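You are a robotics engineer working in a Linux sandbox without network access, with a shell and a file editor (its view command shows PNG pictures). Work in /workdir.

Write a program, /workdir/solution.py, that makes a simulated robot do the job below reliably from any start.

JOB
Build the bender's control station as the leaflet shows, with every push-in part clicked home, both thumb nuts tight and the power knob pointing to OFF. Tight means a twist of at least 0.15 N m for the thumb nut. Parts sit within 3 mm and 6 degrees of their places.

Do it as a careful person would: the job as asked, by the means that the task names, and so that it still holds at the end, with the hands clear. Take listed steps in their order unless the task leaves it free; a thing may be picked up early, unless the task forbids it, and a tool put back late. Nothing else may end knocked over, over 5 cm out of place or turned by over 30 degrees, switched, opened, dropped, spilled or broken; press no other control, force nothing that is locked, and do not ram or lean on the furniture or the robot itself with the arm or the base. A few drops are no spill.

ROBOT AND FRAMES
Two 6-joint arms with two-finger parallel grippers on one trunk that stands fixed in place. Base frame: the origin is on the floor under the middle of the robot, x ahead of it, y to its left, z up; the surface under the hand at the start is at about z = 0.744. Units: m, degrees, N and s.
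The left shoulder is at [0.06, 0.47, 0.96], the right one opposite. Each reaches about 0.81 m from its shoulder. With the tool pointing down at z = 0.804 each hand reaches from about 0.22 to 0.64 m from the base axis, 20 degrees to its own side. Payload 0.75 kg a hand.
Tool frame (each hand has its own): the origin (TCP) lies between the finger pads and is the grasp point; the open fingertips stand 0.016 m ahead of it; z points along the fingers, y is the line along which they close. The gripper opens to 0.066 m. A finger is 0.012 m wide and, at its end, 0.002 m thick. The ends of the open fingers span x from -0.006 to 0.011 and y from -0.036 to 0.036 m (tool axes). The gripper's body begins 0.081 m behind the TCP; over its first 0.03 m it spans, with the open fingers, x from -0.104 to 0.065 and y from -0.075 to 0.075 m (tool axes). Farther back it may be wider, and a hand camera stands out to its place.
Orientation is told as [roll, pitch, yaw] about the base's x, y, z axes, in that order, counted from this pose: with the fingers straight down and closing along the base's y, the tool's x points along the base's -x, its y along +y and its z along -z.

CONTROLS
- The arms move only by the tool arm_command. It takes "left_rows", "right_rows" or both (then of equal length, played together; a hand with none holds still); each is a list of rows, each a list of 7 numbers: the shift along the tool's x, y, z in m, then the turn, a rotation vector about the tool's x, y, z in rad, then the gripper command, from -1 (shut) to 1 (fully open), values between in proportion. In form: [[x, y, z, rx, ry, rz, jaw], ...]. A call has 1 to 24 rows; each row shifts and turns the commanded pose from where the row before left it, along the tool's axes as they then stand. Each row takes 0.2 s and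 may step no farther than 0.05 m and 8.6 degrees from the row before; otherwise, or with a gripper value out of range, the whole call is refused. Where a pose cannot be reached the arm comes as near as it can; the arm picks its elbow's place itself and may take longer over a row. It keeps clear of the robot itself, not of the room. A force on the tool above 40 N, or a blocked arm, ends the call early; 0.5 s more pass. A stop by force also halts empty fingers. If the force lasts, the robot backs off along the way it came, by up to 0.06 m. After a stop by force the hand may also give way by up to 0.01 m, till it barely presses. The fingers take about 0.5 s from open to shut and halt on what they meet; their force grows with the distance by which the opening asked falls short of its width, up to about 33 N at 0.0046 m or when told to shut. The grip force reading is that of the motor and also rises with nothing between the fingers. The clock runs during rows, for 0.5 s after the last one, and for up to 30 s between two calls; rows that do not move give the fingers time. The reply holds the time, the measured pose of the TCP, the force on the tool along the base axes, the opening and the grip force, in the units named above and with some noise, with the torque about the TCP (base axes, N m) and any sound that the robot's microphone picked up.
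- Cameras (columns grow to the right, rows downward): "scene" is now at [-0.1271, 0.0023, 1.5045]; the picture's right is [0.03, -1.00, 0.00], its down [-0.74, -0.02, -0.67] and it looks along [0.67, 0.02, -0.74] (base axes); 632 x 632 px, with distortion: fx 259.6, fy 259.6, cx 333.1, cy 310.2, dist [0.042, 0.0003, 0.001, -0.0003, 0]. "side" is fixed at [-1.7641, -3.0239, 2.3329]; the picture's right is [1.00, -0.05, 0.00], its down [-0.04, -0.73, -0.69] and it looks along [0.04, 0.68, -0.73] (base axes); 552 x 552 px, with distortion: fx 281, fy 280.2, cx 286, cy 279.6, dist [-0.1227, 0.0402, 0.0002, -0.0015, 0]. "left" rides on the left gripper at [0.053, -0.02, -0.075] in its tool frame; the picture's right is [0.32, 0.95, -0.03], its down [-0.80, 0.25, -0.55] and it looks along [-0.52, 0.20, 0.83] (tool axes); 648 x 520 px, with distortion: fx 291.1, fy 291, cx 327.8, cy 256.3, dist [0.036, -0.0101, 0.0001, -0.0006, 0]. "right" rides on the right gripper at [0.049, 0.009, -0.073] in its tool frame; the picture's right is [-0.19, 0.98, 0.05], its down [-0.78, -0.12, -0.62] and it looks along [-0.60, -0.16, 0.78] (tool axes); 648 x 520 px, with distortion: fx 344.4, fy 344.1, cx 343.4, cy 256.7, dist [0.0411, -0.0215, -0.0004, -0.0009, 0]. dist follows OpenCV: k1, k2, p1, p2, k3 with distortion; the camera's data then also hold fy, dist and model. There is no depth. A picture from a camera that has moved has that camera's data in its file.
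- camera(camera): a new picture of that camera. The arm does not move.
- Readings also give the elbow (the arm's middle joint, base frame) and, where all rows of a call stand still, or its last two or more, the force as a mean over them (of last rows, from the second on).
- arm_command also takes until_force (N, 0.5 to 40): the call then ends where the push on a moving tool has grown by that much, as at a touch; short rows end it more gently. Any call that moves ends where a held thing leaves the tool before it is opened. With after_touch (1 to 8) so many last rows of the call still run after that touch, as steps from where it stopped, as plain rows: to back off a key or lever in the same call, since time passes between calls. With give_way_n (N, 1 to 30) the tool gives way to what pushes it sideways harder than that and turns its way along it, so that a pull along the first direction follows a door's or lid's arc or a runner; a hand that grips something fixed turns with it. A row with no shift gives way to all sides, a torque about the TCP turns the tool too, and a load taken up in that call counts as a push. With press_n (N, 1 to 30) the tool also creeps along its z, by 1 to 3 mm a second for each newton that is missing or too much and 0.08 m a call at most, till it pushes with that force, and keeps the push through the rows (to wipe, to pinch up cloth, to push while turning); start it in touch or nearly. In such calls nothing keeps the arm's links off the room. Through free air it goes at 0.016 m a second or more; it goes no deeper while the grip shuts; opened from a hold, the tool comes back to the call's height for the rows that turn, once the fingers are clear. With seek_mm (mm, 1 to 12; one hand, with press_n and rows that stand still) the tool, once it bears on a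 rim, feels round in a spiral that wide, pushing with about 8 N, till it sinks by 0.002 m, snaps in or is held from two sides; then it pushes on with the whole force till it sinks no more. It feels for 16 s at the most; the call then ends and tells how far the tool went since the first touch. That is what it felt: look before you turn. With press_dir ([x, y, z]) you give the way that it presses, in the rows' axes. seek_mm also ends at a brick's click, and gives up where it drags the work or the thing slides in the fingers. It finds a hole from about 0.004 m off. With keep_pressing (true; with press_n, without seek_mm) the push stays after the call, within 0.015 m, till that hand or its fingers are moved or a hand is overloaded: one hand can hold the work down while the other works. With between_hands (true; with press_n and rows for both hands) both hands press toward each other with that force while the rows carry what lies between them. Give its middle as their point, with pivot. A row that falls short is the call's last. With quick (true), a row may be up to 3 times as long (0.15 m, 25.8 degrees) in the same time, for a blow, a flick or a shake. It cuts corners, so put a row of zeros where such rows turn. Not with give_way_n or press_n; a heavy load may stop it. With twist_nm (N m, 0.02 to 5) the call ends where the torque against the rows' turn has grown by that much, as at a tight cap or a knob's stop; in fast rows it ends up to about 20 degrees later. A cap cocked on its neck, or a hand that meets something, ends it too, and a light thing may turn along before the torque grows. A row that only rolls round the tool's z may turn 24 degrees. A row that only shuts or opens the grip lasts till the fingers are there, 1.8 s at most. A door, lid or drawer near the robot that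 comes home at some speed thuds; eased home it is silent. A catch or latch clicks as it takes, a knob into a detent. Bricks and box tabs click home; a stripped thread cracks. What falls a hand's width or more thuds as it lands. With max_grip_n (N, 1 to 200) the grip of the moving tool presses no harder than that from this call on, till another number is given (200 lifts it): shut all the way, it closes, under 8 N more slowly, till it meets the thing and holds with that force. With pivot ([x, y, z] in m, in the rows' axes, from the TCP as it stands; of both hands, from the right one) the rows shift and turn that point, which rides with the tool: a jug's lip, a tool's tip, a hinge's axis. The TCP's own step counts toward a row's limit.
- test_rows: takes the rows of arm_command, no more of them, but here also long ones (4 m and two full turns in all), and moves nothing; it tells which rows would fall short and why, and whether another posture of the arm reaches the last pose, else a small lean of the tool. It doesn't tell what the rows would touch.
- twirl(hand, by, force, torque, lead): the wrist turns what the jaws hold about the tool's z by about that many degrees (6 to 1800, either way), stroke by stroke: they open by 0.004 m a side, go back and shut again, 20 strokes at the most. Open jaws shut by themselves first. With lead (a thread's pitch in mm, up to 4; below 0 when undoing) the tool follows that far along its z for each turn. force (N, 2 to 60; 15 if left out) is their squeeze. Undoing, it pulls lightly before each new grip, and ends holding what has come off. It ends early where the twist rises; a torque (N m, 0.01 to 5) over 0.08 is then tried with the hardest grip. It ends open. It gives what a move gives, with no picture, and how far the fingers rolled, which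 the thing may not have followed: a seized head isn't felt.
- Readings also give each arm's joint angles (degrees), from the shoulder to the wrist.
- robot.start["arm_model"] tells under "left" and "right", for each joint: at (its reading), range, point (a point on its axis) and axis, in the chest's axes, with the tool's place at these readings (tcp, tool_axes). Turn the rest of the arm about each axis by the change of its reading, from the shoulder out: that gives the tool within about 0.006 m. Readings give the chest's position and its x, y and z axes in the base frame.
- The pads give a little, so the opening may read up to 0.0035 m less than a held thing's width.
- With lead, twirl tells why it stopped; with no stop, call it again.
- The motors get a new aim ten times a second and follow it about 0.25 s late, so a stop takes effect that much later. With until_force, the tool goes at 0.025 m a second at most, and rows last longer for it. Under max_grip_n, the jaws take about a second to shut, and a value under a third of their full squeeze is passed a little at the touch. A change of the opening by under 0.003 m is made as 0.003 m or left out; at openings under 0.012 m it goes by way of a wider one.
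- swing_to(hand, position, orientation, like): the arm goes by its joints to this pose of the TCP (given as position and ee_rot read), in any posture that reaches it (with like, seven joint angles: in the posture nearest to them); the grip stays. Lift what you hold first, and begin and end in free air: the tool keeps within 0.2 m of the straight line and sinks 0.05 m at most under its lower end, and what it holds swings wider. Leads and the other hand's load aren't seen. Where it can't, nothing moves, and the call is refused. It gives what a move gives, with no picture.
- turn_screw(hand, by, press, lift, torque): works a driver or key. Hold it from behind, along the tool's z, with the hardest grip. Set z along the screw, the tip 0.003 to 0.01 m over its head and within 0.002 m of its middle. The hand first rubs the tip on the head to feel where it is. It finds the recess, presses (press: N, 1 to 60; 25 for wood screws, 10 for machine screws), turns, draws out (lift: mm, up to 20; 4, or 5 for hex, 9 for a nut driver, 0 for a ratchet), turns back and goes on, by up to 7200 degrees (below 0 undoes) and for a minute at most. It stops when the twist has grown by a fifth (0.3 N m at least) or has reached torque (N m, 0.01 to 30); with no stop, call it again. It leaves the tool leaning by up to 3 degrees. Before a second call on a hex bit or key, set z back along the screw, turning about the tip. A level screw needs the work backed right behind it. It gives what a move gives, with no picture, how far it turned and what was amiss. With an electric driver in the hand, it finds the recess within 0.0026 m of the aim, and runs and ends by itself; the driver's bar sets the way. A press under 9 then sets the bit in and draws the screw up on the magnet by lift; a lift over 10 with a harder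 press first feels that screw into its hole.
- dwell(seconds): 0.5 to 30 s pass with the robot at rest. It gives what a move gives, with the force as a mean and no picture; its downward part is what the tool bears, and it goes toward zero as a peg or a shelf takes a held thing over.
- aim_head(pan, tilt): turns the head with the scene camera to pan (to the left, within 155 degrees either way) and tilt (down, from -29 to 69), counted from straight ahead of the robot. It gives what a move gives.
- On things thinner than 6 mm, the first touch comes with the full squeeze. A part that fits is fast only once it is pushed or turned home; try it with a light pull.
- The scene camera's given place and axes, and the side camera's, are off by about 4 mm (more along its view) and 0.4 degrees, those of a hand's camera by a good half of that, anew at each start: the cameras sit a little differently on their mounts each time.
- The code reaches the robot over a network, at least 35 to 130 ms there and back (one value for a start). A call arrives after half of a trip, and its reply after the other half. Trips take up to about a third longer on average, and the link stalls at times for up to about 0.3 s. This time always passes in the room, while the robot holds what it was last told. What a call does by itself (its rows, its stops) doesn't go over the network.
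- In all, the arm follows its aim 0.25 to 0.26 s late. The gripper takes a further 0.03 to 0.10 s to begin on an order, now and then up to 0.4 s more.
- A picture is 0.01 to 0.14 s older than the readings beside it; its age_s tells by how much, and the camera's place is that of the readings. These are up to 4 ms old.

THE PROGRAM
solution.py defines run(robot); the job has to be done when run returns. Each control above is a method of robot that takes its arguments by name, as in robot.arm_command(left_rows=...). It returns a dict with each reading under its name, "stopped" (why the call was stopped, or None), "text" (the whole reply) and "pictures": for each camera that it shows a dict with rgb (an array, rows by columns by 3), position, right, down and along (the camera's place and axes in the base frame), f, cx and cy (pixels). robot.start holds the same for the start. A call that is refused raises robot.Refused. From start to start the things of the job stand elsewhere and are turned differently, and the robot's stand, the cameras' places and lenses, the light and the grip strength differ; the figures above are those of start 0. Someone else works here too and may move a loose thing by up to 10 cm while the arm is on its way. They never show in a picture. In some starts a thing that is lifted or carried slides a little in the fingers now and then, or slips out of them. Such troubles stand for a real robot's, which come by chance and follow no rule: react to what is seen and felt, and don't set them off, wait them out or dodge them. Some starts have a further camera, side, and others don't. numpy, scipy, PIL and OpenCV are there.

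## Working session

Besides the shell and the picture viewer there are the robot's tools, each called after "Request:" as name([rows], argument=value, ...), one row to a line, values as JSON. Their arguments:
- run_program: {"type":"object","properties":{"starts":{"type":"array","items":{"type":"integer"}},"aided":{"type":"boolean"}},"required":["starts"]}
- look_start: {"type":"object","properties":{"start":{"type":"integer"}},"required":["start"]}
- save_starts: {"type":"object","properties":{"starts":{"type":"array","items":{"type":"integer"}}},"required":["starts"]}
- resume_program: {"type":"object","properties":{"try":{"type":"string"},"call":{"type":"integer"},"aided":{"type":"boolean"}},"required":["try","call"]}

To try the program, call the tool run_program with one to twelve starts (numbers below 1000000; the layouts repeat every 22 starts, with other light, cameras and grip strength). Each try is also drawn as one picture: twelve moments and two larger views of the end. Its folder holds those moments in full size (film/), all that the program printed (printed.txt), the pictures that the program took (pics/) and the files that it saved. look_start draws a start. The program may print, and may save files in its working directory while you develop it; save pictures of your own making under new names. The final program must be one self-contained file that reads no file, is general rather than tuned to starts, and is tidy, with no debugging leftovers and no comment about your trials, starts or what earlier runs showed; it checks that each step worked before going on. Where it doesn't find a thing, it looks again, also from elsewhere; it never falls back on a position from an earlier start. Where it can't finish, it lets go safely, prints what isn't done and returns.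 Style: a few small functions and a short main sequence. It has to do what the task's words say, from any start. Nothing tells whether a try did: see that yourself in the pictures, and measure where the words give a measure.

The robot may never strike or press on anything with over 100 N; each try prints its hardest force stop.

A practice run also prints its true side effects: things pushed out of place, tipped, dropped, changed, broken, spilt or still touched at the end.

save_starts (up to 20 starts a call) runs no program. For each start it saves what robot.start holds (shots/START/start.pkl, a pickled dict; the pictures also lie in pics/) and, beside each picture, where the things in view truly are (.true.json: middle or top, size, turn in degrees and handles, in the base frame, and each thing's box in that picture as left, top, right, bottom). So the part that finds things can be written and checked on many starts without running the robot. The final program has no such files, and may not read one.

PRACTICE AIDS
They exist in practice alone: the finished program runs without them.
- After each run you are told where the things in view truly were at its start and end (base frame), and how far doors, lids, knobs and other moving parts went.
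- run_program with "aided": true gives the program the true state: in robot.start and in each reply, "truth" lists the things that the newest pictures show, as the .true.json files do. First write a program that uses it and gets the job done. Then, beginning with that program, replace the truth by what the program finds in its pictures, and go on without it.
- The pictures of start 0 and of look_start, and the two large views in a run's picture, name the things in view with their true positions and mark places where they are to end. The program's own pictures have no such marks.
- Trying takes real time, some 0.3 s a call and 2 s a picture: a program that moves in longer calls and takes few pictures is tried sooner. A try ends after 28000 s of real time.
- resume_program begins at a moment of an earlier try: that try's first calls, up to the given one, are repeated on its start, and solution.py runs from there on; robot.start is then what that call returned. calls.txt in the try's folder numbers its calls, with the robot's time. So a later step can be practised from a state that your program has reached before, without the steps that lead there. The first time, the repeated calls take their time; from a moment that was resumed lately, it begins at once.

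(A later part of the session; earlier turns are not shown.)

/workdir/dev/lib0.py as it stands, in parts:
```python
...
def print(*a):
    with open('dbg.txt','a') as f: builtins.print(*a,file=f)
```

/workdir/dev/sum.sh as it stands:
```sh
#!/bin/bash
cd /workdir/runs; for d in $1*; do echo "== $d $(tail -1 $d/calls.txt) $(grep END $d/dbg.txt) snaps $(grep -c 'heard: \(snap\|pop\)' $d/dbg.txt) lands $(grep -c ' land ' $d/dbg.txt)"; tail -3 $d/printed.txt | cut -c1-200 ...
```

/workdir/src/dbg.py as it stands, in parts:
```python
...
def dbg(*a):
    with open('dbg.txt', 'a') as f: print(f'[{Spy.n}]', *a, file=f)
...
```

Request:
run_program(starts=[75,76,77,78,79,80,84,85])

```text
start 75: the program ran to its end; ended at 1835 s after 981 calls; force stops 0; side effects: none; picture: runs/035_start75/film.png
truly, at the start (base frame, m): control station base middle [0.561, 0.054, 0.783], turned -73.0 degrees; control station cover middle [0.645, 0.352, 0.782], turned -77.0 degrees; plug-in relay middle [0.609, -0.097, 0.768], turned -85.0 degrees; plug-in relay middle [0.488, -0.1, 0.768], turned 159.0 degrees; fuse carrier middle [0.336, -0.03, 0.763], turned 107.0 degrees; fuse carrier middle [0.681, -0.195, 0.763], turned -38.0 degrees; fuse carrier middle [0.527, -0.23, 0.763], turned -122.0 degrees; green contact block middle [0.52, -0.152, 0.766], turned 113.0 degrees; green contact block middle [0.559, -0.115, 0.766], turned -65.0 degrees; red contact block middle [0.404, -0.201, 0.766], turned -133.0 degrees; green button cap middle [0.43, 0.3, 0.758], turned -69.0 degrees; black button cap middle [0.477, -0.265, 0.758], turned -119.0 degrees; stop button cap middle [0.698, -0.352, 0.763], turned -85.0 degrees; power knob middle [0.6, -0.238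, 0.762], turned -137.0 degrees; pilot bulb middle [0.394, 0.347, 0.757], turned -93.0 degrees; lamp lens middle [0.345, 0.116, 0.759], turned -90.0 degrees
truly, at the end (base frame, m): control station base middle [0.317, -0.014, 0.783], turned -88.0 degrees; control station cover middle [0.317, -0.014, 0.788], turned -88.0 degrees; green button cap middle [0.43, 0.3, 0.758], turned -69.0 degrees; black button cap middle [0.477, -0.265, 0.758], turned -119.0 degrees; stop button cap middle [0.564, -0.439, 0.763], turned -71.0 degrees; power knob middle [0.683, -0.251, 0.759], turned 72.0 degrees; lamp lens middle [0.35, -0.014, 0.826], turned -73.0 degrees; thumb nut middle [0.345, 0.085, 0.819], turned -38.0 degrees; thumb nut middle [0.351, -0.111, 0.819], turned 42.0 degrees
Stopped, as the power knob cannot be reached. Not done: power knob, green button cap, black button cap, stop button cap

start 76: the program ran to its end; ended at 2043 s after 1097 calls; force stops 1, the hardest at 42 N; side effects: none; picture: runs/035_start76/film.png
truly, at the start (base frame, m): control station base middle [0.493, 0.076, 0.78], turned -85.0 degrees; control station cover middle [0.64, 0.392, 0.779], turned -72.0 degrees; plug-in relay middle [0.376, -0.153, 0.765], turned 172.0 degrees; plug-in relay middle [0.344, -0.075, 0.765], turned 20.0 degrees; fuse carrier middle [0.371, 0.027, 0.76], turned -82.0 degrees; fuse carrier middle [0.538, -0.116, 0.76], turned -61.0 degrees; fuse carrier middle [0.631, -0.114, 0.76], turned -24.0 degrees; green contact block middle [0.61, -0.02, 0.763], turned -10.0 degrees; green contact block middle [0.574, -0.251, 0.763], turned 90.0 degrees; red contact block middle [0.455, -0.126, 0.763], turned -33.0 degrees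; green button cap middle [0.426, -0.232, 0.756], turned -76.0 degrees; black button cap middle [0.534, -0.191, 0.756], turned -106.0 degrees; stop button cap middle [0.646, -0.213, 0.76], turned -104.0 degrees; power knob middle [0.657, -0.301, 0.759], turned -60.0 degrees; pilot bulb middle [0.447, 0.267, 0.755], turned -88.0 degrees; lamp lens middle [0.438, 0.351, 0.756], turned -86.0 degrees
truly, at the end (base frame, m): control station base middle [0.327, -0.004, 0.78], turned -88.0 degrees; control station cover middle [0.328, -0.005, 0.784], turned -88.0 degrees; plug-in relay middle [0.356, 0.014, 0.776], turned 92.0 degrees; plug-in relay middle [0.355, 0.054, 0.776], turned -88.0 degrees; green button cap middle [0.306, 0.016, 0.819], turned -42.0 degrees; black button cap middle [0.308, -0.027, 0.819], turned -71.0 degrees; stop button cap middle [0.292, -0.145, 0.759], turned -78.0 degrees; power knob middle [0.306, 0.059, 0.822], turned -86.0 degrees; lamp lens middle [0.36, -0.004, 0.822], turned 114.0 degrees; thumb nut middle [0.354, 0.092, 0.815], turned 21.0 degrees; thumb nut middle [0.361, -0.099, 0.815], turned 28.0 degrees
The stop button cap was not heard to click home.
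The control station is built.

start 77: the program ran to its end; ended at 1831 s after 983 calls; force stops 0; side effects: none; picture: runs/035_start77/film.png
truly, at the start (base frame, m): control station base middle [0.512, 0.067, 0.784], turned -71.0 degrees; control station cover middle [0.556, 0.345, 0.783], turned -103.0 degrees; plug-in relay middle [0.53, -0.239, 0.77], turned -162.0 degrees; plug-in relay middle [0.39, -0.078, 0.77], turned -5.0 degrees; fuse carrier middle [0.629, -0.178, 0.764], turned 157.0 degrees; fuse carrier middle [0.439, 0.358, 0.764], turned 167.0 degrees; fuse carrier middle [0.557, -0.115, 0.764], turned 53.0 degrees; green contact block middle [0.514, -0.149, 0.767], turned 107.0 degrees; green contact block middle [0.57, -0.174, 0.767], turned 101.0 degrees; red contact block middle [0.39, -0.177, 0.767], turned -77.0 degrees; green button cap middle [0.547, -0.359, 0.76], turned -112.0 degrees; black button cap middle [0.352, 0.421, 0.76], turned -75.0 degrees; stop button cap middle [0.614, -0.336, 0.764], turned -105.0 degrees; power knob middle [0.489, -0.263, 0.764], turned -138.0 degrees; pilot bulb middle [0.506, -0.11, 0.759], turned -56.0 degrees; lamp lens middle [0.384, 0.271, 0.761], turned -42.0 degrees
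truly, at the end (base frame, m): control station base middle [0.31, 0.003, 0.784], turned -86.0 degrees; control station cover middle [0.31, 0.003, 0.788], turned -86.0 degrees; plug-in relay middle [0.334, 0.06, 0.78], turned 94.0 degrees; plug-in relay middle [0.337, 0.022, 0.78], turned -85.0 degrees; green button cap middle [0.288, 0.022, 0.821], turned 28.0 degrees; black button cap middle [0.291, -0.02, 0.821], turned -54.0 degrees; stop button cap middle [0.295, -0.062, 0.826], turned -55.0 degrees; power knob middle [0.286, 0.064, 0.825], turned -86.0 degrees; lamp lens middle [0.342, 0.005, 0.825], turned -140.0 degrees; thumb nut middle [0.332, 0.098, 0.818], turned 11.0 degrees; thumb nut middle [0.347, -0.088, 0.818], turned 68.0 degrees
The control station is built.

start 78: the program ran to its end; ended at 1956 s after 1039 calls; force stops 0; side effects: none; picture: runs/035_start78/film.png
truly, at the start (base frame, m): control station base middle [0.528, 0.019, 0.787], turned -62.0 degrees; control station cover middle [0.622, 0.376, 0.786], turned -88.0 degrees; plug-in relay middle [0.68, -0.095, 0.771], turned -67.0 degrees; plug-in relay middle [0.668, -0.179, 0.771], turned -84.0 degrees; fuse carrier middle [0.542, -0.221, 0.766], turned 112.0 degrees; fuse carrier middle [0.484, -0.164, 0.766], turned -46.0 degrees; fuse carrier middle [0.526, 0.326, 0.766], turned -167.0 degrees; green contact block middle [0.467, 0.416, 0.769], turned 123.0 degrees; green contact block middle [0.624, -0.225, 0.769], turned -116.0 degrees; red contact block middle [0.618, -0.178, 0.769], turned 49.0 degrees; green button cap middle [0.486, -0.254, 0.761], turned -83.0 degrees; black button cap middle [0.35, -0.273, 0.761], turned -113.0 degrees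; stop button cap middle [0.373, -0.148, 0.766], turned -45.0 degrees; power knob middle [0.568, -0.157, 0.765], turned -101.0 degrees; pilot bulb middle [0.732, -0.32, 0.76], turned -111.0 degrees; lamp lens middle [0.615, -0.265, 0.762], turned -76.0 degrees
truly, at the end (base frame, m): control station base middle [0.311, 0.001, 0.787], turned -78.0 degrees; control station cover middle [0.312, 0.001, 0.792], turned -78.0 degrees; green button cap middle [0.285, 0.019, 0.829], turned -157.0 degrees; black button cap middle [0.294, -0.026, 0.829], turned -177.0 degrees; stop button cap middle [0.303, -0.072, 0.834], turned 107.0 degrees; power knob middle [0.277, 0.065, 0.833], turned -77.0 degrees; lamp lens middle [0.346, 0.008, 0.834], turned 12.0 degrees; thumb nut middle [0.323, 0.109, 0.825], turned -62.0 degrees; thumb nut middle [0.364, -0.093, 0.825], turned 65.0 degrees
The control station is built.

start 79: the program ran to its end; ended at 7998 s after 3710 calls; force stops 0; side effects: none; picture: runs/035_start79/film.png
truly, at the start (base frame, m): control station base middle [0.559, -0.007, 0.769], turned -88.0 degrees; control station cover middle [0.61, 0.307, 0.768], turned -98.0 degrees; plug-in relay middle [0.454, -0.459, 0.755], turned 159.0 degrees; plug-in relay middle [0.351, -0.267, 0.755], turned -166.0 degrees; fuse carrier middle [0.455, -0.319, 0.749], turned 83.0 degrees; fuse carrier middle [0.488, -0.258, 0.749], turned -50.0 degrees; fuse carrier middle [0.47, 0.299, 0.749], turned 156.0 degrees; green contact block middle [0.609, -0.272, 0.752], turned 88.0 degrees; green contact block middle [0.623, -0.223, 0.752], turned -8.0 degrees; red contact block middle [0.642, -0.342, 0.752], turned -41.0 degrees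; green button cap middle [0.339, -0.421, 0.745], turned -129.0 degrees; black button cap middle [0.489, -0.157, 0.745], turned -97.0 degrees; stop button cap middle [0.542, -0.231, 0.749], turned -103.0 degrees; power knob middle [0.361, -0.102, 0.748], turned -97.0 degrees; pilot bulb middle [0.363, -0.354, 0.744], turned -83.0 degrees; lamp lens middle [0.425, 0.314, 0.746], turned -88.0 degrees
truly, at the end (base frame, m): control station base middle [0.302, -0.011, 0.769], turned -90.0 degrees; control station cover middle [0.303, -0.011, 0.774], turned -90.0 degrees; green button cap middle [0.282, 0.011, 0.808], turned 157.0 degrees; black button cap middle [0.282, -0.032, 0.808], turned 7.0 degrees; stop button cap middle [0.281, -0.075, 0.812], turned -40.0 degrees; power knob middle [0.284, 0.054, 0.811], turned -89.0 degrees; lamp lens middle [0.335, -0.011, 0.811], turned 108.0 degrees; thumb nut middle [0.334, 0.084, 0.804], turned -53.0 degrees; thumb nut middle [0.332, -0.106, 0.804], turned -34.0 degrees
The fuse carrier was not heard to click home.
The control station is built.

start 80: the program ran to its end; ended at 5851 s after 2798 calls; force stops 0; side effects: none; picture: runs/035_start80/film.png
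truly, at the start (base frame, m): control station base middle [0.533, -0.057, 0.776], turned -81.0 degrees; control station cover middle [0.608, 0.261, 0.775], turned -89.0 degrees; plug-in relay middle [0.664, -0.228, 0.76], turned -42.0 degrees; plug-in relay middle [0.616, -0.304, 0.76], turned -64.0 degrees; fuse carrier middle [0.626, -0.391, 0.754], turned 32.0 degrees; fuse carrier middle [0.533, -0.344, 0.754], turned -81.0 degrees; fuse carrier middle [0.609, -0.242, 0.754], turned -29.0 degrees; green contact block middle [0.523, -0.298, 0.757], turned -88.0 degrees; green contact block middle [0.34, -0.382, 0.757], turned 64.0 degrees; red contact block middle [0.379, -0.269, 0.757], turned 89.0 degrees; green button cap middle [0.423, -0.313, 0.749], turned -51.0 degrees; black button cap middle [0.379, 0.056, 0.749], turned -72.0 degrees; stop button cap middle [0.717, -0.311, 0.754], turned -128.0 degrees; power knob middle [0.562, -0.406, 0.753], turned -101.0 degrees; pilot bulb middle [0.452, -0.412, 0.748], turned -67.0 degrees; lamp lens middle [0.425, 0.18, 0.75], turned -66.0 degrees
truly, at the end (base frame, m): control station base middle [0.318, -0.001, 0.776], turned -84.0 degrees; control station cover middle [0.608, 0.261, 0.775], turned -89.0 degrees; plug-in relay middle [0.349, 0.022, 0.772], turned -83.0 degrees; plug-in relay middle [0.345, 0.067, 0.772], turned 95.0 degrees; fuse carrier middle [0.356, -0.046, 0.766], turned -84.0 degrees; fuse carrier middle [0.353, -0.018, 0.766], turned 96.0 degrees; fuse carrier middle [0.359, -0.073, 0.766], turned -83.0 degrees; green contact block middle [0.288, 0.021, 0.769], turned 97.0 degrees; green contact block middle [0.3, -0.052, 0.768], turned 3.0 degrees; red contact block middle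 [0.379, -0.269, 0.757], turned 89.0 degrees; green button cap middle [0.423, -0.313, 0.749], turned -51.0 degrees; black button cap middle [0.369, 0.205, 0.749], turned -72.0 degrees; stop button cap middle [0.717, -0.311, 0.754], turned -128.0 degrees; power knob middle [0.562, -0.406, 0.753], turned -101.0 degrees; pilot bulb middle [0.452, -0.412, 0.748], turned -67.0 degrees; lamp lens middle [0.425, 0.18, 0.75], turned -66.0 degrees
Stopped, as not found: green contact block. Not done: green contact block, red contact block, cover, thumb nut, thumb nut, pilot bulb, lamp lens, power knob, green button cap, black button cap, stop button cap

start 84: the program ran to its end; ended at 2153 s after 1192 calls; force stops 0; side effects: none; picture: runs/035_start84/film.png
truly, at the start (base frame, m): control station base middle [0.439, 0.15, 0.772], turned -85.0 degrees; control station cover middle [0.615, 0.465, 0.771], turned -85.0 degrees; plug-in relay middle [0.489, -0.049, 0.757], turned -147.0 degrees; plug-in relay middle [0.587, -0.136, 0.757], turned -111.0 degrees; fuse carrier middle [0.445, -0.105, 0.751], turned 96.0 degrees; fuse carrier middle [0.515, -0.106, 0.751], turned -111.0 degrees; fuse carrier middle [0.396, -0.091, 0.751], turned 70.0 degrees; green contact block middle [0.7, -0.245, 0.754], turned -29.0 degrees; green contact block middle [0.592, 0.101, 0.754], turned 62.0 degrees; red contact block middle [0.603, -0.075, 0.754], turned -23.0 degrees; green button cap middle [0.405, 0.432, 0.746], turned -91.0 degrees; black button cap middle [0.7, -0.167, 0.746], turned -55.0 degrees; stop button cap middle [0.518, -0.162, 0.751], turned -92.0 degrees; power knob middle [0.433, -0.206, 0.75], turned -88.0 degrees; pilot bulb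 middle [0.371, 0.361, 0.745], turned -64.0 degrees; lamp lens middle [0.334, -0.153, 0.747], turned -79.0 degrees
truly, at the end (base frame, m): control station base middle [0.317, -0.006, 0.772], turned -83.0 degrees; control station cover middle [0.316, -0.007, 0.777], turned -83.0 degrees; green button cap middle [0.291, 0.014, 0.814], turned 158.0 degrees; black button cap middle [0.297, -0.032, 0.814], turned 134.0 degrees; stop button cap middle [0.302, -0.078, 0.819], turned -7.0 degrees; power knob middle [0.287, 0.06, 0.818], turned -81.0 degrees; lamp lens middle [0.351, -0.002, 0.818], turned -106.0 degrees; thumb nut middle [0.337, 0.1, 0.811], turned -172.0 degrees; thumb nut middle [0.362, -0.104, 0.811], turned 112.0 degrees
The control station is built.

start 85: the program ran to its end; ended at 2173 s after 1200 calls; force stops 1, the hardest at 42 N; side effects: none; picture: runs/035_start85/film.png
truly, at the start (base frame, m): control station base middle [0.455, 0.08, 0.783], turned -94.0 degrees; control station cover middle [0.581, 0.386, 0.782], turned -100.0 degrees; plug-in relay middle [0.456, -0.155, 0.768], turned -10.0 degrees; plug-in relay middle [0.653, -0.098, 0.768], turned -114.0 degrees; fuse carrier middle [0.416, -0.192, 0.763], turned 105.0 degrees; fuse carrier middle [0.432, -0.224, 0.763], turned 120.0 degrees; fuse carrier middle [0.505, -0.236, 0.763], turned -91.0 degrees; green contact block middle [0.596, -0.097, 0.766], turned -166.0 degrees; green contact block middle [0.612, -0.14, 0.766], turned -75.0 degrees; red contact block middle [0.617, 0.015, 0.766], turned -99.0 degrees; green button cap middle [0.379, -0.255, 0.758], turned -61.0 degrees; black button cap middle [0.454, 0.229, 0.758], turned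 -62.0 degrees; stop button cap middle [0.662, -0.202, 0.763], turned -58.0 degrees; power knob middle [0.381, 0.367, 0.762], turned -128.0 degrees; pilot bulb middle [0.465, -0.342, 0.758], turned -96.0 degrees; lamp lens middle [0.539, -0.163, 0.759], turned -77.0 degrees
truly, at the end (base frame, m): control station base middle [0.346, -0.019, 0.783], turned -107.0 degrees; control station cover middle [0.346, -0.02, 0.788], turned -107.0 degrees; green button cap middle [0.331, 0.008, 0.823], turned 1.0 degrees; black button cap middle [0.319, -0.035, 0.823], turned -45.0 degrees; stop button cap middle [0.306, -0.077, 0.828], turned 151.0 degrees; power knob middle [0.345, 0.049, 0.827], turned -105.0 degrees; lamp lens middle [0.377, -0.029, 0.827], turned -105.0 degrees; thumb nut middle [0.348, -0.122, 0.82], turned -2.0 degrees; thumb nut middle [0.404, 0.066, 0.82], turned -88.0 degrees
The green contact block was not heard to click home.
The control station is built.
```

```bash
cd /workdir/dev; ./sum.sh 035 14 | sed 's/  */ /g' | cut -c1-140
```

```text
== 035_start75 981 1835.3 s arm_command [980] END cpu 242 MB 669 snaps 10 lands 14
Stopped, as the power knob cannot be reached. Not done: power knob, green button cap, black button cap, stop button cap
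[349] >> right hand out of reach, approached as far as the arm can: row 2 (row 2: the arm would meet the robot's body; short by 0.005 m and 
[352] >> right hand out of reach, approached as far as the arm can: row 2 (row 2: the arm would meet the robot's body; short by 0.013 m and 
[930] TROUBLE the power knob is not where it was
[973] TROUBLE the power knob cannot be reached
[973] TROUBLE the power knob cannot be reached
[973] TROUBLE the power knob cannot be reached
[973] TROUBLE the power knob cannot be reached
[973] TROUBLE the power knob cannot be reached
[973] TROUBLE the power knob cannot be reached
[973] TROUBLE the power knob cannot be reached
[973] TROUBLE the power knob cannot be reached
[973] TROUBLE the power knob cannot be reached
[973] TROUBLE the power knob cannot be reached
[973] TROUBLE the power knob cannot be reached
== 035_start76 1097 2043.1 s arm_command [1096] END cpu 214 MB 334 snaps 13 lands 19
The stop button cap was not heard to click home.
The control station is built.
[927] held lamp lens 0.30 0.78 SLID [-0.65 -0.3 0.03] [ 2.47 0.07 -3.88 -0.43 1.96 0.03] 23.8
[1056] held stop button cap 0.66 0.84 SLID [0.44 0.08 0.06] [ 0.59 0.2 -0.55 0.14 -0.8 0.11] 31.7
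[1057] >> right hand out of reach, approached as far as the arm can: row 5 (row 5: the arm is stretched; short by 0.006 m and 0.0 degrees)
[1086] >> stopped in row 2 (right hand): the force on the tool passed its limit at 42 N (the readings are from after the stop); the commande
== 035_start77 983 1830.7 s arm_command [982] END cpu 161 MB 288 snaps 14 lands 18
The control station is built.
[383] held fuse carrier 0.75 0.91 SLID [ 0.88 0.04 -0.01] [ 0.23 -0.05 2.21 -0.08 1.48 0.18] 24.9
[556] held thumb nut 0.09 0.63 SLID [0.26 0.08 0.01] [-0.21 -0.01 5.47 0.36 -0.4 -0. ] 21.6
[862] held power knob 0.40 0.81 SLID [0.55 0.5 0.36] [-0.93 0.03 7.65 -0.13 -2.79 0.29] 10.1
[958] held stop button cap 0.79 0.94 SLID [-0.16 -0.19 0.01] [ 0.07 -0.14 -0.78 -0.09 -0.47 -0.01] 31.1
== 035_start78 1039 1955.7 s arm_command [1038] END cpu 136 MB 266 snaps 14 lands 21
The control station is built.
[233] held relay 0.49 0.81 SLID [0.32 0.07 0.15] [ 1.91 -0.12 2.39 0.72 0.77 0.09] 26.5
[265] held relay 0.65 0.80 SLID [ 0.1 -0.08 0.22] [ 0.09 -0.13 -1.27 1.01 -1.51 0.24] 26.5
[321] held fuse carrier 0.41 0.69 SLID [0.08 0.05 0.55] [-0.18 0.05 1.34 0. -1.52 0.24] 27.5
[361] held fuse carrier 0.40 0.60 SLID [ 0.15 -0.08 0.06] [ 0.82 -0.41 1.82 0.01 5.69 -0.29] 27.5
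[914] held power knob 0.47 0.73 SLID [ 1.16 -0.27 -0.3 ] [ 3.26 0.13 -0.11 -0.36 3.26 -0.51] 11.2
== 035_start79 3710 7998.4 s arm_command [3709] END cpu 801 MB 671 snaps 13 lands 22
The fuse carrier was not heard to click home.
The control station is built.
[293] TROUBLE not found: pilot bulb
[531] TROUBLE not found: pilot bulb
[797] TROUBLE not found: pilot bulb
[1059] TROUBLE not found: pilot bulb
[1314] TROUBLE not found: pilot bulb
[1564] TROUBLE not found: pilot bulb
[1814] TROUBLE not found: pilot bulb
[2057] TROUBLE not found: pilot bulb
[2307] TROUBLE not found: pilot bulb
[2552] TROUBLE not found: pilot bulb
[3231] TROUBLE the cover is not where it was
[3255] held cover 0.49 0.73 SLID [-0.24 -0.02 0.3 ] [-1.71 -0.68 -0.23 0.54 -1.68 0.49] 27.1
[3266] held cover 0.47 0.74 SLID [-0.28 -0.37 -0.85] [-0.11 -1.79 -0.5 1.72 0.11 -0.51] 27.1
[3568] held lamp lens 0.49 0.79 SLID [-0.06 -0.1 0.08] [-1.82 0.09 0.56 -0.02 -5.32 0.04] 23.5
== 035_start80 2798 5850.9 s arm_command [2797] END cpu 176 MB 545 snaps 6 lands 6
Stopped, as not found: green contact block. Not done: green contact block, red contact block, cover, thumb nut, thumb nut, pilot bulb, lamp 
[424] >> stopped in row 6 (right hand): the held thing left the tool; the commanded pose is now the measured one
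[424] TROUBLE the right arm met something
[425] TROUBLE the green contact block is not where it was
[622] TROUBLE not found: green contact block
[825] TROUBLE not found: green contact block
[1025] TROUBLE not found: green contact block
[1226] TROUBLE not found: green contact block
[1424] TROUBLE not found: green contact block
[1623] TROUBLE not found: green contact block
[1818] TROUBLE not found: green contact block
[2015] TROUBLE not found: green contact block
[2207] TROUBLE not found: green contact block
[2402] TROUBLE not found: green contact block
[2597] TROUBLE not found: green contact block
== 035_start84 1192 2152.9 s arm_command [1191] END cpu 200 MB 303 snaps 14 lands 21
The control station is built.
[349] held fuse carrier 0.47 0.65 SLID [-0.06 0.22 0.35] [ 0.44 -0. 1.7 -0.01 4.85 -0.12] 27.6
[467] held green contact block 0.29 0.61 SLID [ 0.03 0.09 -0.26] [ 1.86 -0.07 -3.11 -0.79 1.14 0.01] 15.4
[476] held green contact block 0.26 0.67 SLID [ 0.42 -0.29 0.5 ] [ 4.88 -0.53 6.71 0.69 6. 0.32] 15.4
[482] held green contact block 0.47 0.67 SLID [-0.13 0.26 0.68] [-3.28 0.55 3.6 -0.09 -2.64 0.01] 15.4
[492] held green contact block 0.50 0.66 SLID [ 0.61 -0.12 -0.42] [ 2.64 -0.42 -2.57 0.18 1.46 -0.19] 15.4
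[601] >> heard: thud
[601] >> stopped in row 4 (right hand): the held thing left the tool; the commanded pose is now the measured one
[601] TROUBLE the right arm met something
[602] TROUBLE the red contact block is not where it was
[798] >> stopped in row 7 (left hand): the held thing left the tool; the commanded pose is now the measured one
[798] TROUBLE the thumb nut is not where it was
[818] TROUBLE the thumb nut has moved
[830] held thumb nut 0.25 0.59 SLID [ 0.43 -0.33 0.18] [-1.95 -0.02 5.43 -0.17 -0.72 0.1 ] 24.5
[851] TROUBLE the thumb nut has moved
== 035_start85 1200 2173.1 s arm_command [1199] END cpu 191 MB 390 snaps 13 lands 18
The green contact block was not heard to click home.
The control station is built.
[238] TROUBLE the relay is not where it was
[480] held green contact block 0.26 0.61 SLID [ 0.14 -0.17 0.2 ] [ 2.5 0.12 1.07 -0.46 2.27 0.51] 14.5
[514] held green contact block 0.48 0.88 SLID [ 0.58 0.01 -0.29] [-2.76 -0.22 2.59 -0.38 -2.7 -0.03] 26.1
[556] >> stopped in row 4 (left hand): the force on the tool passed its limit at 42 N (the readings are from after the stop); the commanded 
[737] >> stopped in row 9 (left hand): the held thing left the tool; the commanded pose is now the measured one
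[737] TROUBLE the fingers have missed the thumb nut
[743] TROUBLE the cover has moved
[755] >> stopped in row 9 (left hand): the held thing left the tool; the commanded pose is now the measured one
[755] TROUBLE the fingers have missed the thumb nut
[760] TROUBLE the cover has moved
[773] >> stopped in row 8 (left hand): the held thing left the tool; the commanded pose is now the measured one
[773] TROUBLE the fingers have missed the thumb nut
[778] TROUBLE the cover has moved
[790] >> stopped in row 8 (left hand): the held thing left the tool; the commanded pose is now the measured one
```

```bash
cd /workdir/runs; cat > ../dev/rng.sh <<'E'
#!/bin/bash
# rng.sh run from to [exclude]
awk -F'[][]' -v a=$2 -v b=$3 '$2+0>=a && $2+0<=b' /workdir/runs/$1/dbg.txt | grep -v "${4:-XXXX}" | sed 's/  */ /g' | cut -c1-150
E
chmod +x ../dev/rng.sh; ../dev/rng.sh 035_start85 700 850 "thread\|wrench"
```

```text
[702] stroke [ 0.17 0.09 22.41] [ 0.13 -0.23 21.99] -135 0.09 [-0.8 0.7 -0.1] 23.2 23.2
[707] stroke [-0.19 0.37 20.92] [-0.09 -0.84 20.59] -135 0.04 [ 0.7 -2.4 1.1] 23.2 23.2
[712] stroke [-0.57 -0.6 20.61] [-0.21 -1.13 20.59] -134 0.05 [ 1.4 -1.5 0.6] 23.2 23.2
[717] stroke [-0.06 -0.76 19.91] [-0.51 -1.04 19.78] -135 0.02 [-2.9 0. 0.4] 23.2 23.2
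[722] stroke [-0.37 -0.56 19.79] [-0.6 -0.85 19.47] -135 -0.04 [-0.6 0.5 -0.4] 23.2 23.2
[727] stroke [-0.19 -0.69 19.36] [-0.88 -0.35 19.06] -135 0.0 [-0.5 -1.4 0. ] 23.2 23.2
[732] stroke [-0.75 -0.18 18.87] [-0.87 -0.17 18.75] -135 0.04 [-0.3 -0.1 0.4] 23.2 23.2
[737] >> stopped in row 9 (left hand): the held thing left the tool; the commanded pose is now the measured one
[737] TROUBLE the fingers have missed the thumb nut
[737] ===== tighten (-100, 32, 60) cpu 165
[743] check cover 0.86 [ 7.86 -5.95 -0.17 -0.1 0.05 -4.98]
[743] TROUBLE the cover has moved
[743] ===== tighten (-100, 32, 60) cpu 166
[745] check cover 0.92 [ 0.32 0.14 -0. 0.04 0.02 0.05]
[750] grip [ 0.02 -0.62 -0.29 0.07 0.12 -0.15] [ 0.6 -1.3 1.5]
[755] >> stopped in row 9 (left hand): the held thing left the tool; the commanded pose is now the measured one
[755] TROUBLE the fingers have missed the thumb nut
[755] ===== tighten (-100, 32, 60) cpu 167
[760] check cover 0.86 [ 7.84 -2.88 0.17 0.03 0. -4.42]
[760] TROUBLE the cover has moved
[760] ===== tighten (-100, 32, 60) cpu 168
[762] check cover 0.91 [-0.08 -0.11 -0.1 -0. -0.02 -0.01]
[768] grip [-0.2 -0.63 -0.44 0.14 0.12 0.19] [ 0.7 -0.7 1.4]
[773] >> stopped in row 8 (left hand): the held thing left the tool; the commanded pose is now the measured one
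[773] TROUBLE the fingers have missed the thumb nut
[773] ===== tighten (-100, 32, 60) cpu 168
[778] check cover 0.87 [ 7.7 -0.91 0.04 -0.02 0.01 -4.25]
[778] TROUBLE the cover has moved
[778] ===== tighten (-100, 32, 60) cpu 169
[780] check cover 0.90 [ 0.16 -0.38 -0.14 -0.04 -0.02 0.01]
[785] grip [-0.15 0.18 -0.67 -0.01 0.15 -0.03] [ 1.3 -0.8 2.1]
[790] >> stopped in row 8 (left hand): the held thing left the tool; the commanded pose is now the measured one
[790] TROUBLE the fingers have missed the thumb nut
[790] ===== tighten (-100, 32, 60) cpu 170
[795] check cover 0.86 [ 8.47 1.14 0.14 0.05 -0.05 -4.42]
[795] TROUBLE the cover has moved
[795] ===== tighten (-100, 32, 60) cpu 171
[797] check cover 0.88 [ 0.23 0.09 0.18 -0.02 -0.08 -0. ]
[803] grip [-0.91 -0.17 0.29 0.25 0.23 0.13] [ 0.4 -0.5 2. ]
[808] >> stopped in row 2 (left hand): the torque grew by the amount asked; the commanded pose is now the measured one
[808] stroke [-1.28 -0.21 20.52] [ 2.97 -1.43 20.87] 130 -0.11 [-1.3 -2. 0. ] 23.2 22.9
[826] ===== fit thumb nut (100, 32, 60) cpu 171
[829] LIFT thumb nut [272. 210. 755.] left lean 23 [ 39. 28. 116. 27. 52. -143.]
[833] check thumb nut 0.87 [ 0.99 -0.25 0. -0. -0. -0.93]
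[838] grip [-0.31 -0.48 0.14 -0.08 -0.1 0.02] [0.3 0.6 2.5]
[839] gripped 23.2 of 23.5 [-0.5 -0.38 0.75 0.08 -0.09 -0.06] N 33.1
[841] held thumb nut 0.79 0.80 [ 0.55 -0.09 -0.11] [ 0.43 -0.1 0.06 0.09 -0.5 -0.1 ] 23.2
[846] held thumb nut 0.78 0.78 [ 0.07 -0.03 -0.21] [ 0.05 -0.05 0.08 0.14 0.12 -0.15] 23.2
```

```bash
cd /workdir/runs; cat > ../dev/nuts.py <<'E'
import glob,re,sys
for d in sorted(glob.glob('/workdir/runs/'+sys.argv[1]+'*')):
    out=''
    for l in open(d+'/dbg.txt'):
        w=re.sub(r'[\[\]]',' ',l).split()
        if 'stroke' in l: out+=' s%s/%s'%(w[9],w[8]) if abs(float(w[8]))<130 or 0 else ' s'+w[9]
        elif 'wrench' in l: out+=' '+w[3].lstrip('0')
        elif ' pull ' in l: last=' pull%s:%s,%.1f'%(w[2],w[3],float(w[7])-float(w[4]))
        elif 'LIFT thumb' in l: last=''
        elif '= tighten' in l: out+='\n   '+last if last else ' |'; last=''
        elif 'check cover' in l and abs(float(w[-1]))>1: out+=' <turned %s>'%w[-1]
        elif 'scale' in l: sc=w[-3]
    print(d[-7:],sc,out)
E
python3 ../dev/nuts.py 035
```

```text
start75 0.976 
    pull6:0.4,-3.5 s0.04 s0.04 s0.0 s0.05 s0.03 s0.07 s0.02 | s-0.02/68 .23 .22 .24 .26 .29 .23 .22 .21 .11 .16 .1 .19 .26 .31 .34 .37
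    pull6:0.0,-2.6 s0.05 s0.01 s0.04 s0.08 s0.05 s0.06 s0.0 s-0.11/-102 .23 .2 .28 .25 .19 .19 .16 .13 .09 .13 .28 .28 .39 .39 <turned -1.84>
start76 0.951 
    pull6:0.7,-3.0 s-0.01 s0.01 s0.06 s0.04 s0.03 s-0.16/-38 .25 .25 .26 .32 .33 .33
    pull4:0.1,-3.0 s-0.01 s0.0 s0.02 s0.06 s0.06 s-0.07/42 .24 .25 .29 .33 .33 .27
start77 0.929 
    pull16:2.8,-2.8 s0.05 s-0.02 s0.03 s0.01 s0.04 s0.03 s0.01 s0.03 s-0.08/25 .17 .19 .27 .29 .27 .28 .32 .33
    pull12:1.3,-3.0 s0.05 s0.07 s0.04 s0.05 s0.04 | <turned -1.49> s0.05 s0.05 s0.06 s0.1 .2 .23 .23 .23 .23 .2 .21 .17 .08 .14 .21 .17 .31 .34 .34 .4 .35 .42 <turned -1.82>
start78 1.029 
    pull4:0.5,-4.3 s0.02 s0.02 s0.05 s0.05 s0.05 s0.11 .01 .04 .0 .07 .07 .05 .02 .05 .06 .04 .01 .05 .06 .04 .05 .06 .04 .04 .09 s0.04 s0.08 s-0.02/37 .18 .24 .32 .34 .32 .26 .2 .18 .15 .1 .13 .25 .31 .38 .37
    pull10:0.1,-2.9 s0.08 s0.04 s0.02 s0.07 s0.08 | s0.0 s0.02 s-0.01 s-0.1/2 .26 .32 .31 .4 .37
start79 0.951  <turned 2.87>
    pull14:1.4,-3.2 s0.04 s0.03 s0.03 s0.03 s0.07 s0.16 .13 .07 .05 .2 .22 .26 .23 .27 .29 .36 .36
    pull6:0.4,-3.2 s0.05 s0.04 s0.04 s0.0 s0.02 s0.06 s-0.03/-119 .23 .21 .3 .31 .34 .35 .4 .45 <turned -1.57>
start80 1.071 
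start84 1.030 
    pull8:-0.1,-2.6 s0.04 s0.04 s0.07 s0.05 s0.07 s0.03 s0.06 s-0.07/-42 .1 .1 .21 .24 .27 .3 .28 .39 .4
    pull6:-0.1,-5.0 s0.03 s0.01 s0.05 s0.07 s0.06 s-0.01 s0.03 s-0.07/46 .24 .18 .18 .18 .22 .23 .35 .37 <turned -1.47>
start85 0.978 
    pull6:0.2,-3.4 s0.09 s0.04 s0.05 s0.02 s-0.04 s0.0 s0.04 | <turned -4.98> | | <turned -4.42> | | <turned -4.25> | | <turned -4.42> | s-0.11 .25 .31 .29 .31 .22 .2 .19 .18 .08 .12 .09 .31 .34 .38
    pull6:-0.0,-3.3 s0.0 s0.06 s0.04 s0.04 s0.01 s-0.02 | <turned -1.64> | s0.0 s-0.11/-88 .25 .27 .28 .3 .36 .37
```

```bash
cd /workdir/runs; ../dev/rng.sh 035_start85 468 560 "=====\|grip \["; echo; grep -n "top " 035_start79/dbg.txt | head -1
```

```text
[472] check green contact block 0.73 [ 0.75 -1.97 -0. 0. 0. -0.44]
[478] gripped 14.5 of 15.0 [ 1.84 0.48 0.32 -0.13 0.45 0.28] N 32.7
[480] held green contact block 0.26 0.61 SLID [ 0.14 -0.17 0.2 ] [ 2.5 0.12 1.07 -0.46 2.27 0.51] 14.5
[487] held green contact block 0.58 0.69 [ 0.09 -0.09 -0.16] [ 0.41 0.2 -1.66 -0.07 -1.62 0.02] 14.5
[487] check base 0.70 [-0.4 -0.19 0.27 0.28 0.12 -0.05]
[495] land 5 [ 0.15 -0.12] 2.7 -> [-0.37 0.48] sunk 2.5 -6.5 0.4 [-1.1 -0.6 5. ]
[496] press 4 [-0.69 -0.39 2.86] [0.92 3.87 2.78]
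[497] press 8 [-0.64 -0.63 0.57] [0.89 0.91 9.06]
[498] >> heard: snap
[498] press 12 [-0.35 -0.21 -0.63] [ 2.92 5.09 14.97]
[502] LIFT green contact block [599. -94. 766.] right lean 23 [ 37. 62. 45. -9. 54. -152.]
[506] check green contact block 0.72 [ 0.12 -0.88 -0. -0. 0. -0.01]
[512] gripped 26.1 of 26.8 [-0.48 0.01 0.56 0.22 0.09 -0.01] N 33.2
[514] held green contact block 0.48 0.88 SLID [ 0.58 0.01 -0.29] [-2.76 -0.22 2.59 -0.38 -2.7 -0.03] 26.1
[521] held green contact block 0.78 0.79 [ 0.06 -0.08 0.06] [ 0.5 -0.16 -0.97 -0.07 -0.33 -0. ] 26.1
[521] check base 0.84 [ 0.22 -0.32 -0.08 0.02 -0.04 -0.1 ]
[525] land 1 [-0.04 0.37] 6.1 -> [0.88 1.77] sunk 4.0 -6.5 2.9 [ 0.2 -0.3 2.7]
[526] press 4 [0.12 0.47 3.83] [-0.14 -0.13 8.23]
[527] press 8 [0.17 0.49 3.72] [ 0.15 0.24 17.03]
[528] press 12 [0.18 0.5 3.73] [ 0.97 2.55 19.14]
[529] press 16 [-0.05 0.36 3.54] [ 1.91 2.49 23.88]
[530] press 20 [0.02 0.37 3.44] [ 1.47 1.38 25.11]
[531] press 24 [ 0.09 -1.49 2.03] [ 3.66 3.61 27.78]
[532] press 28 [-0.08 -8.24 -5.23] [ 4.39 2.47 23.83]
[533] press 32 [-0.21 -8.62 -6.01] [ 4.65 8.96 30.91]
[535] held green contact block 0.12 0.19 [1.43 0.28 0.32] [-0.36 -0.02 -2.87 0.12 1.83 0.14] 26.4
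[548] top 6 [ -1.49 2.76 -11.1 ] [-1.38 2.72 1.19]
[549] top 9 [ -3.64 7.61 -23.2 ] [0.25 0.07 0.89]
[550] top 12 [ -4.43 9.52 -29.2 ] [ 2.86 -3.63 11.71]
[551] top 15 [ -4.33 9.52 -29.3 ] [-0.3 1.86 17.98]
[552] top 18 [ -4.32 9.5 -29.38] [ 1.92 -3.37 20.99]
[553] top 21 [ -4.32 9.5 -29.38] [ 0.27 -0.48 25.52]
[554] top 24 [ -4.32 9.49 -29.36] [ 0.61 -1.2 27.75]
[555] top 27 [ -4.22 9.49 -29.46] [ 3.12 -4.69 31.25]
[556] >> stopped in row 4 (left hand): the force on the tool passed its limit at 42 N (the readings are from after the stop); the commanded pose is no
[560] LIFT red contact block [619. 17. 766.] left lean 53 [ 46. 68. 43. -52. 37. 74.]

26:[177]   cand 0.76 stop button cap [ 543. -233.  750.] tilt 0 5 True
```

```bash
cd /workdir/runs; ../dev/rng.sh 035_start76 915 945 "=====" | cut -c1-120; echo;  ../dev/rng.sh 035_start84 455 505 "=====\|check base" | cut -c1-120
```

```text
[918] held lamp lens 0.77 0.83 [-0.02 -0.12 -0.05] [-0.2 -0.18 0.63 0.55 0.74 -0.04] 23.8
[918] check cover 0.81 [ 0.82 -0.22 0.23 -0.07 -0.12 -0.39]
[920] land early 1 [ 6.26 -7.51 14.21] [-0.2 -0.1 9.2]
[922] held lamp lens 0.71 0.83 [ 0.17 -0.04 0.02] [ 0.26 -0.04 0.65 0.4 2.91 -0.06] 23.8
[927] held lamp lens 0.30 0.78 SLID [-0.65 -0.3 0.03] [ 2.47 0.07 -3.88 -0.43 1.96 0.03] 23.8
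[927] check cover 0.79 [ 0.23 -0.19 -0.05 -0.08 0.03 0.1 ]
[935] land 5 [ 1.12 -0.05] 5.3 -> [ 0.17 -0.34] sunk 2.4 -6.5 1.2 [ 0.8 -2.1 7. ]
[936] press 4 [ 0.06 -0.33 2.23] [-8.36 15.47 3.34]
[937] press 8 [ 0.17 -0.33 2.1 ] [-8.67 16.33 8.82]
[938] press 12 [ 0.13 -0.37 1.94] [-7.98 14.6 13.29]
[939] >> heard: snap
[939] press 16 [-0.23 0.11 0.79] [-6.81 13.21 17.08]
[942] LIFT power knob [ 662. -299. 759.] right lean 15 [ 15. 59. 50. 2. 58. -17.]

[457] land 2 [-0.38 0.29] 2.7 -> [ 0.78 -1.64] sunk -0.7 -3.5 1.3 [-1.4 0.9 5.7]
[458] press 4 [ 1.04 -1.97 8.9 ] [-1.51 2.72 7.4 ]
[459] press 8 [ 0.97 -1.97 8.89] [0. 0.81 8.59]
[460] press 12 [ 0.8 -1.97 8.77] [-0.16 0.6 14.8 ]
[461] press 16 [ 0.79 -1.97 8.67] [ 0.54 -2.83 20.94]
[463] held green contact block 0.55 0.57 [ 0.11 -0.03 -0.66] [ 0.87 -0.1 -1.02 -0.19 1.28 -0.55] 15.4
[467] held green contact block 0.29 0.61 SLID [ 0.03 0.09 -0.26] [ 1.86 -0.07 -3.11 -0.79 1.14 0.01] 15.4
[474] land 5 [0.2 2.02] 4.2 -> [0.49 0.66] sunk -2.8 -3.5 3 [-3.6 6.6 9.8]
[476] held green contact block 0.26 0.67 SLID [ 0.42 -0.29 0.5 ] [ 4.88 -0.53 6.71 0.69 6. 0.32] 15.4
[482] held green contact block 0.47 0.67 SLID [-0.13 0.26 0.68] [-3.28 0.55 3.6 -0.09 -2.64 0.01] 15.4
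[486] land 2 [0.02 0.39] 5.2 -> [-0.24 -0.73] sunk -3.4 -3.5 1.0 [ 3.1 -1.9 13. ]
[488] held green contact block 0.65 0.69 [-0.02 -0.04 -0.17] [-0.36 -0.02 1.08 0.34 0.08 0.05] 15.4
[492] held green contact block 0.50 0.66 SLID [ 0.61 -0.12 -0.42] [ 2.64 -0.42 -2.57 0.18 1.46 -0.19] 15.4
[499] land 5 [-1.08 2.11] 2.9 -> [ 0.69 -1.13] sunk 0.7 -3.5 0.4 [-4.3 5.6 5. ]
[500] press 4 [-0.07 0.67 3.96] [-2.99 2.55 1.5 ]
[501] press 8 [-0.66 0.75 2.07] [-2.14 2.5 7.9 ]
[502] press 12 [-0.61 0.43 1.85] [ 0.48 -0.18 14.18]
[503] >> heard: snap
[503] press 16 [-0.28 -0.06 0.84] [-0.09 1.22 18.05]
```

```bash
cd /workdir/runs; ../dev/rng.sh 035_start75 885 972 "=====\|check base" | cut -c1-130; echo;  ../dev/rng.sh 035_start76 1040 1080 "=====\|check base" | cut -c1-120; echo; grep "\]   top " 035_start79/dbg.txt | head -1
```

```text
[887] held pilot bulb 0.77 0.83 [0.03 0.08 0. ] [-0.71 0.38 1.78 -0.12 0.79 -0. ] 10.5
[887] check cover 0.83 [-3.32 -1.6 -0.73 0.14 0.12 -1.84]
[892] land 2 [-0.37 -0.17] 4.7 -> [ 0.65 -1.01] sunk 3.2 -6.5 -0.9 [ 1.7 -3.4 1.7]
[893] press 4 [-0.17 -0.35 2.32] [-3.62 5.73 -0.17]
[894] press 8 [ 0.04 -0.54 2.02] [-2.05 2.58 5.56]
[895] press 12 [ 0.7 -1. 1.81] [ 2. -3.76 16.09]
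[896] press 16 [ 0.71 -0.87 1.77] [-3.11 4.87 15.12]
[897] >> heard: snap
[897] press 20 [ 0.66 -0.57 0.37] [-2.05 2.02 18.03]
[900] LIFT lamp lens [370. 212. 759.] left lean 0 [ 39. 30. 107. 4. 41. 41.]
[904] check lamp lens 0.92 [-0.58 -0.31 0. -0. 0. 0.27]
[909] grip [ 0.41 -0.04 -0.02 0. -0.16 -0.03] [ 0.4 -1. 2.3]
[910] gripped 24.1 of 25.5 [ 0.85 -0.32 0.1 0.11 0.05 0.07] N 33.1
[912] held lamp lens 0.79 0.86 [0.73 0.19 0.04] [ 0.51 0.28 0.81 0.22 0.76 -0.02] 24.1
[916] held lamp lens 0.80 0.85 [-0.03 0.03 -0. ] [-0.19 0.1 0.64 0.12 0.68 -0.05] 24.1
[916] check cover 0.78 [ 0.44 -0.32 0.2 -0.16 -0.09 0.04]
[919] land 0 [-0.11 -0.14] 2.3 -> [ 0.15 -0.58] sunk -1.3 -6.5 1.0 [-0.8 1.6 6.7]
[920] press 4 [ 0.27 -0.71 5.89] [-6.49 9.56 1.49]
[921] press 8 [ 0.32 -0.69 5.69] [-3.34 4.9 5.22]
[922] >> heard: snap
[922] press 12 [-0.48 0.13 1.25] [ 0.89 -0.92 11.82]
[925] LIFT power knob [ 598. -233. 762.] right lean 0 [ 25. 62. 42. -3. 76. -109.]
[930] check power knob 0.01 [-0.39 -0.04 -0. 0. -0. -0.77]
[930] TROUBLE the power knob is not where it was
[945] search 7 views ['power knob']
[945] cand 0.60 power knob [ 680. -246. 760.] tilt 122 4 True
[945] LIFT stop button cap [ 696. -346. 763.] right lean 23 [ 9. 59. 52. 8. 48. 152.]
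[949] check stop button cap 0.92 [0.54 0.44 0. 0. 0. 0.75]
[956] grip [ 0.08 -0.83 -0.28 0.22 0.01 -0.03] [-10. -1.6 1.6]
[957] gripped 32.5 of 33.8 [ 1.19 -0.21 -0.11 0.07 -0.18 -0.14] N 33.0
[959] held stop button cap 0.91 0.97 [ 0.9 -0.21 0.03] [ 0.86 -0.14 -0.51 -0.1 -0.67 -0.04] 32.5
[963] held stop button cap 0.92 0.97 [ 0. -0.03 0.15] [ 0.04 0.01 -0.48 0.02 -0.44 0.06] 32.5
[968] put [-1.84 1.02 -0.47 -0.03 0.3 0.09] [-3. 0.8 6. ]
[972] check stop button cap 0.88 [-1.41 0.82 -0. -0. 0. -0.42]

[1041] LIFT stop button cap [ 651. -212. 761.] right lean 15 [ 22. 65. 38. 4. 64. 154.]
[1045] check stop button cap 0.91 [-0.01 0.14 0. -0. 0. -1.59]
[1053] grip [ 7.27 1.92 -5.69 -0.54 1.42 -0.46] [-9.6 -4.5 0.7]
[1054] gripped 31.7 of 32.9 [ 7.27 1.91 -5.69 -0.54 1.4 -0.08] N 33.4
[1056] held stop button cap 0.66 0.84 SLID [0.44 0.08 0.06] [ 0.59 0.2 -0.55 0.14 -0.8 0.11] 31.7
[1057] >> right hand out of reach, approached as far as the arm can: row 5 (row 5: the arm is stretched; short by 0.006 
[1061] held stop button cap 0.91 0.92 [-0.01 -0.03 0.07] [ 0.11 -0. -0.26 0.03 -0.08 0.06] 31.7
[1061] check cover 0.94 [-0.38 -1.05 0.15 0.04 -0.58 0.14]
[1063] land early 1 [ -6.89 -11.67 0.25] [ 0. -2. 9.8]
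[1064] press 4 [ -7.13 -11.67 11.09] [5.27 6.42 7.27]
[1065] press 8 [ -7.08 -11.88 10.98] [5.45 7.44 9.7 ]
[1066] press 12 [ -7.9 -12.62 11.08] [ 5.97 7.96 12.19]
[1067] press 16 [ -8.93 -14.12 10.45] [ 4.03 5.04 17.15]
[1069] held stop button cap 0.71 0.84 [-1.02 -0.52 -0.06] [ 0.2 -0.03 -1.92 -0.01 1.02 0.02] 31.7
[1079] top 6 [ -8.72 -12.7 -19.09] [1.98 2.33 5.62]
[1080] top 9 [ -8.7 -12.94 -19.2 ] [ 3.56 4.27 17.33]

[3100]   top 6 [-0.1   1.92 -6.41] [-3.05 -4.75  1.13]
```

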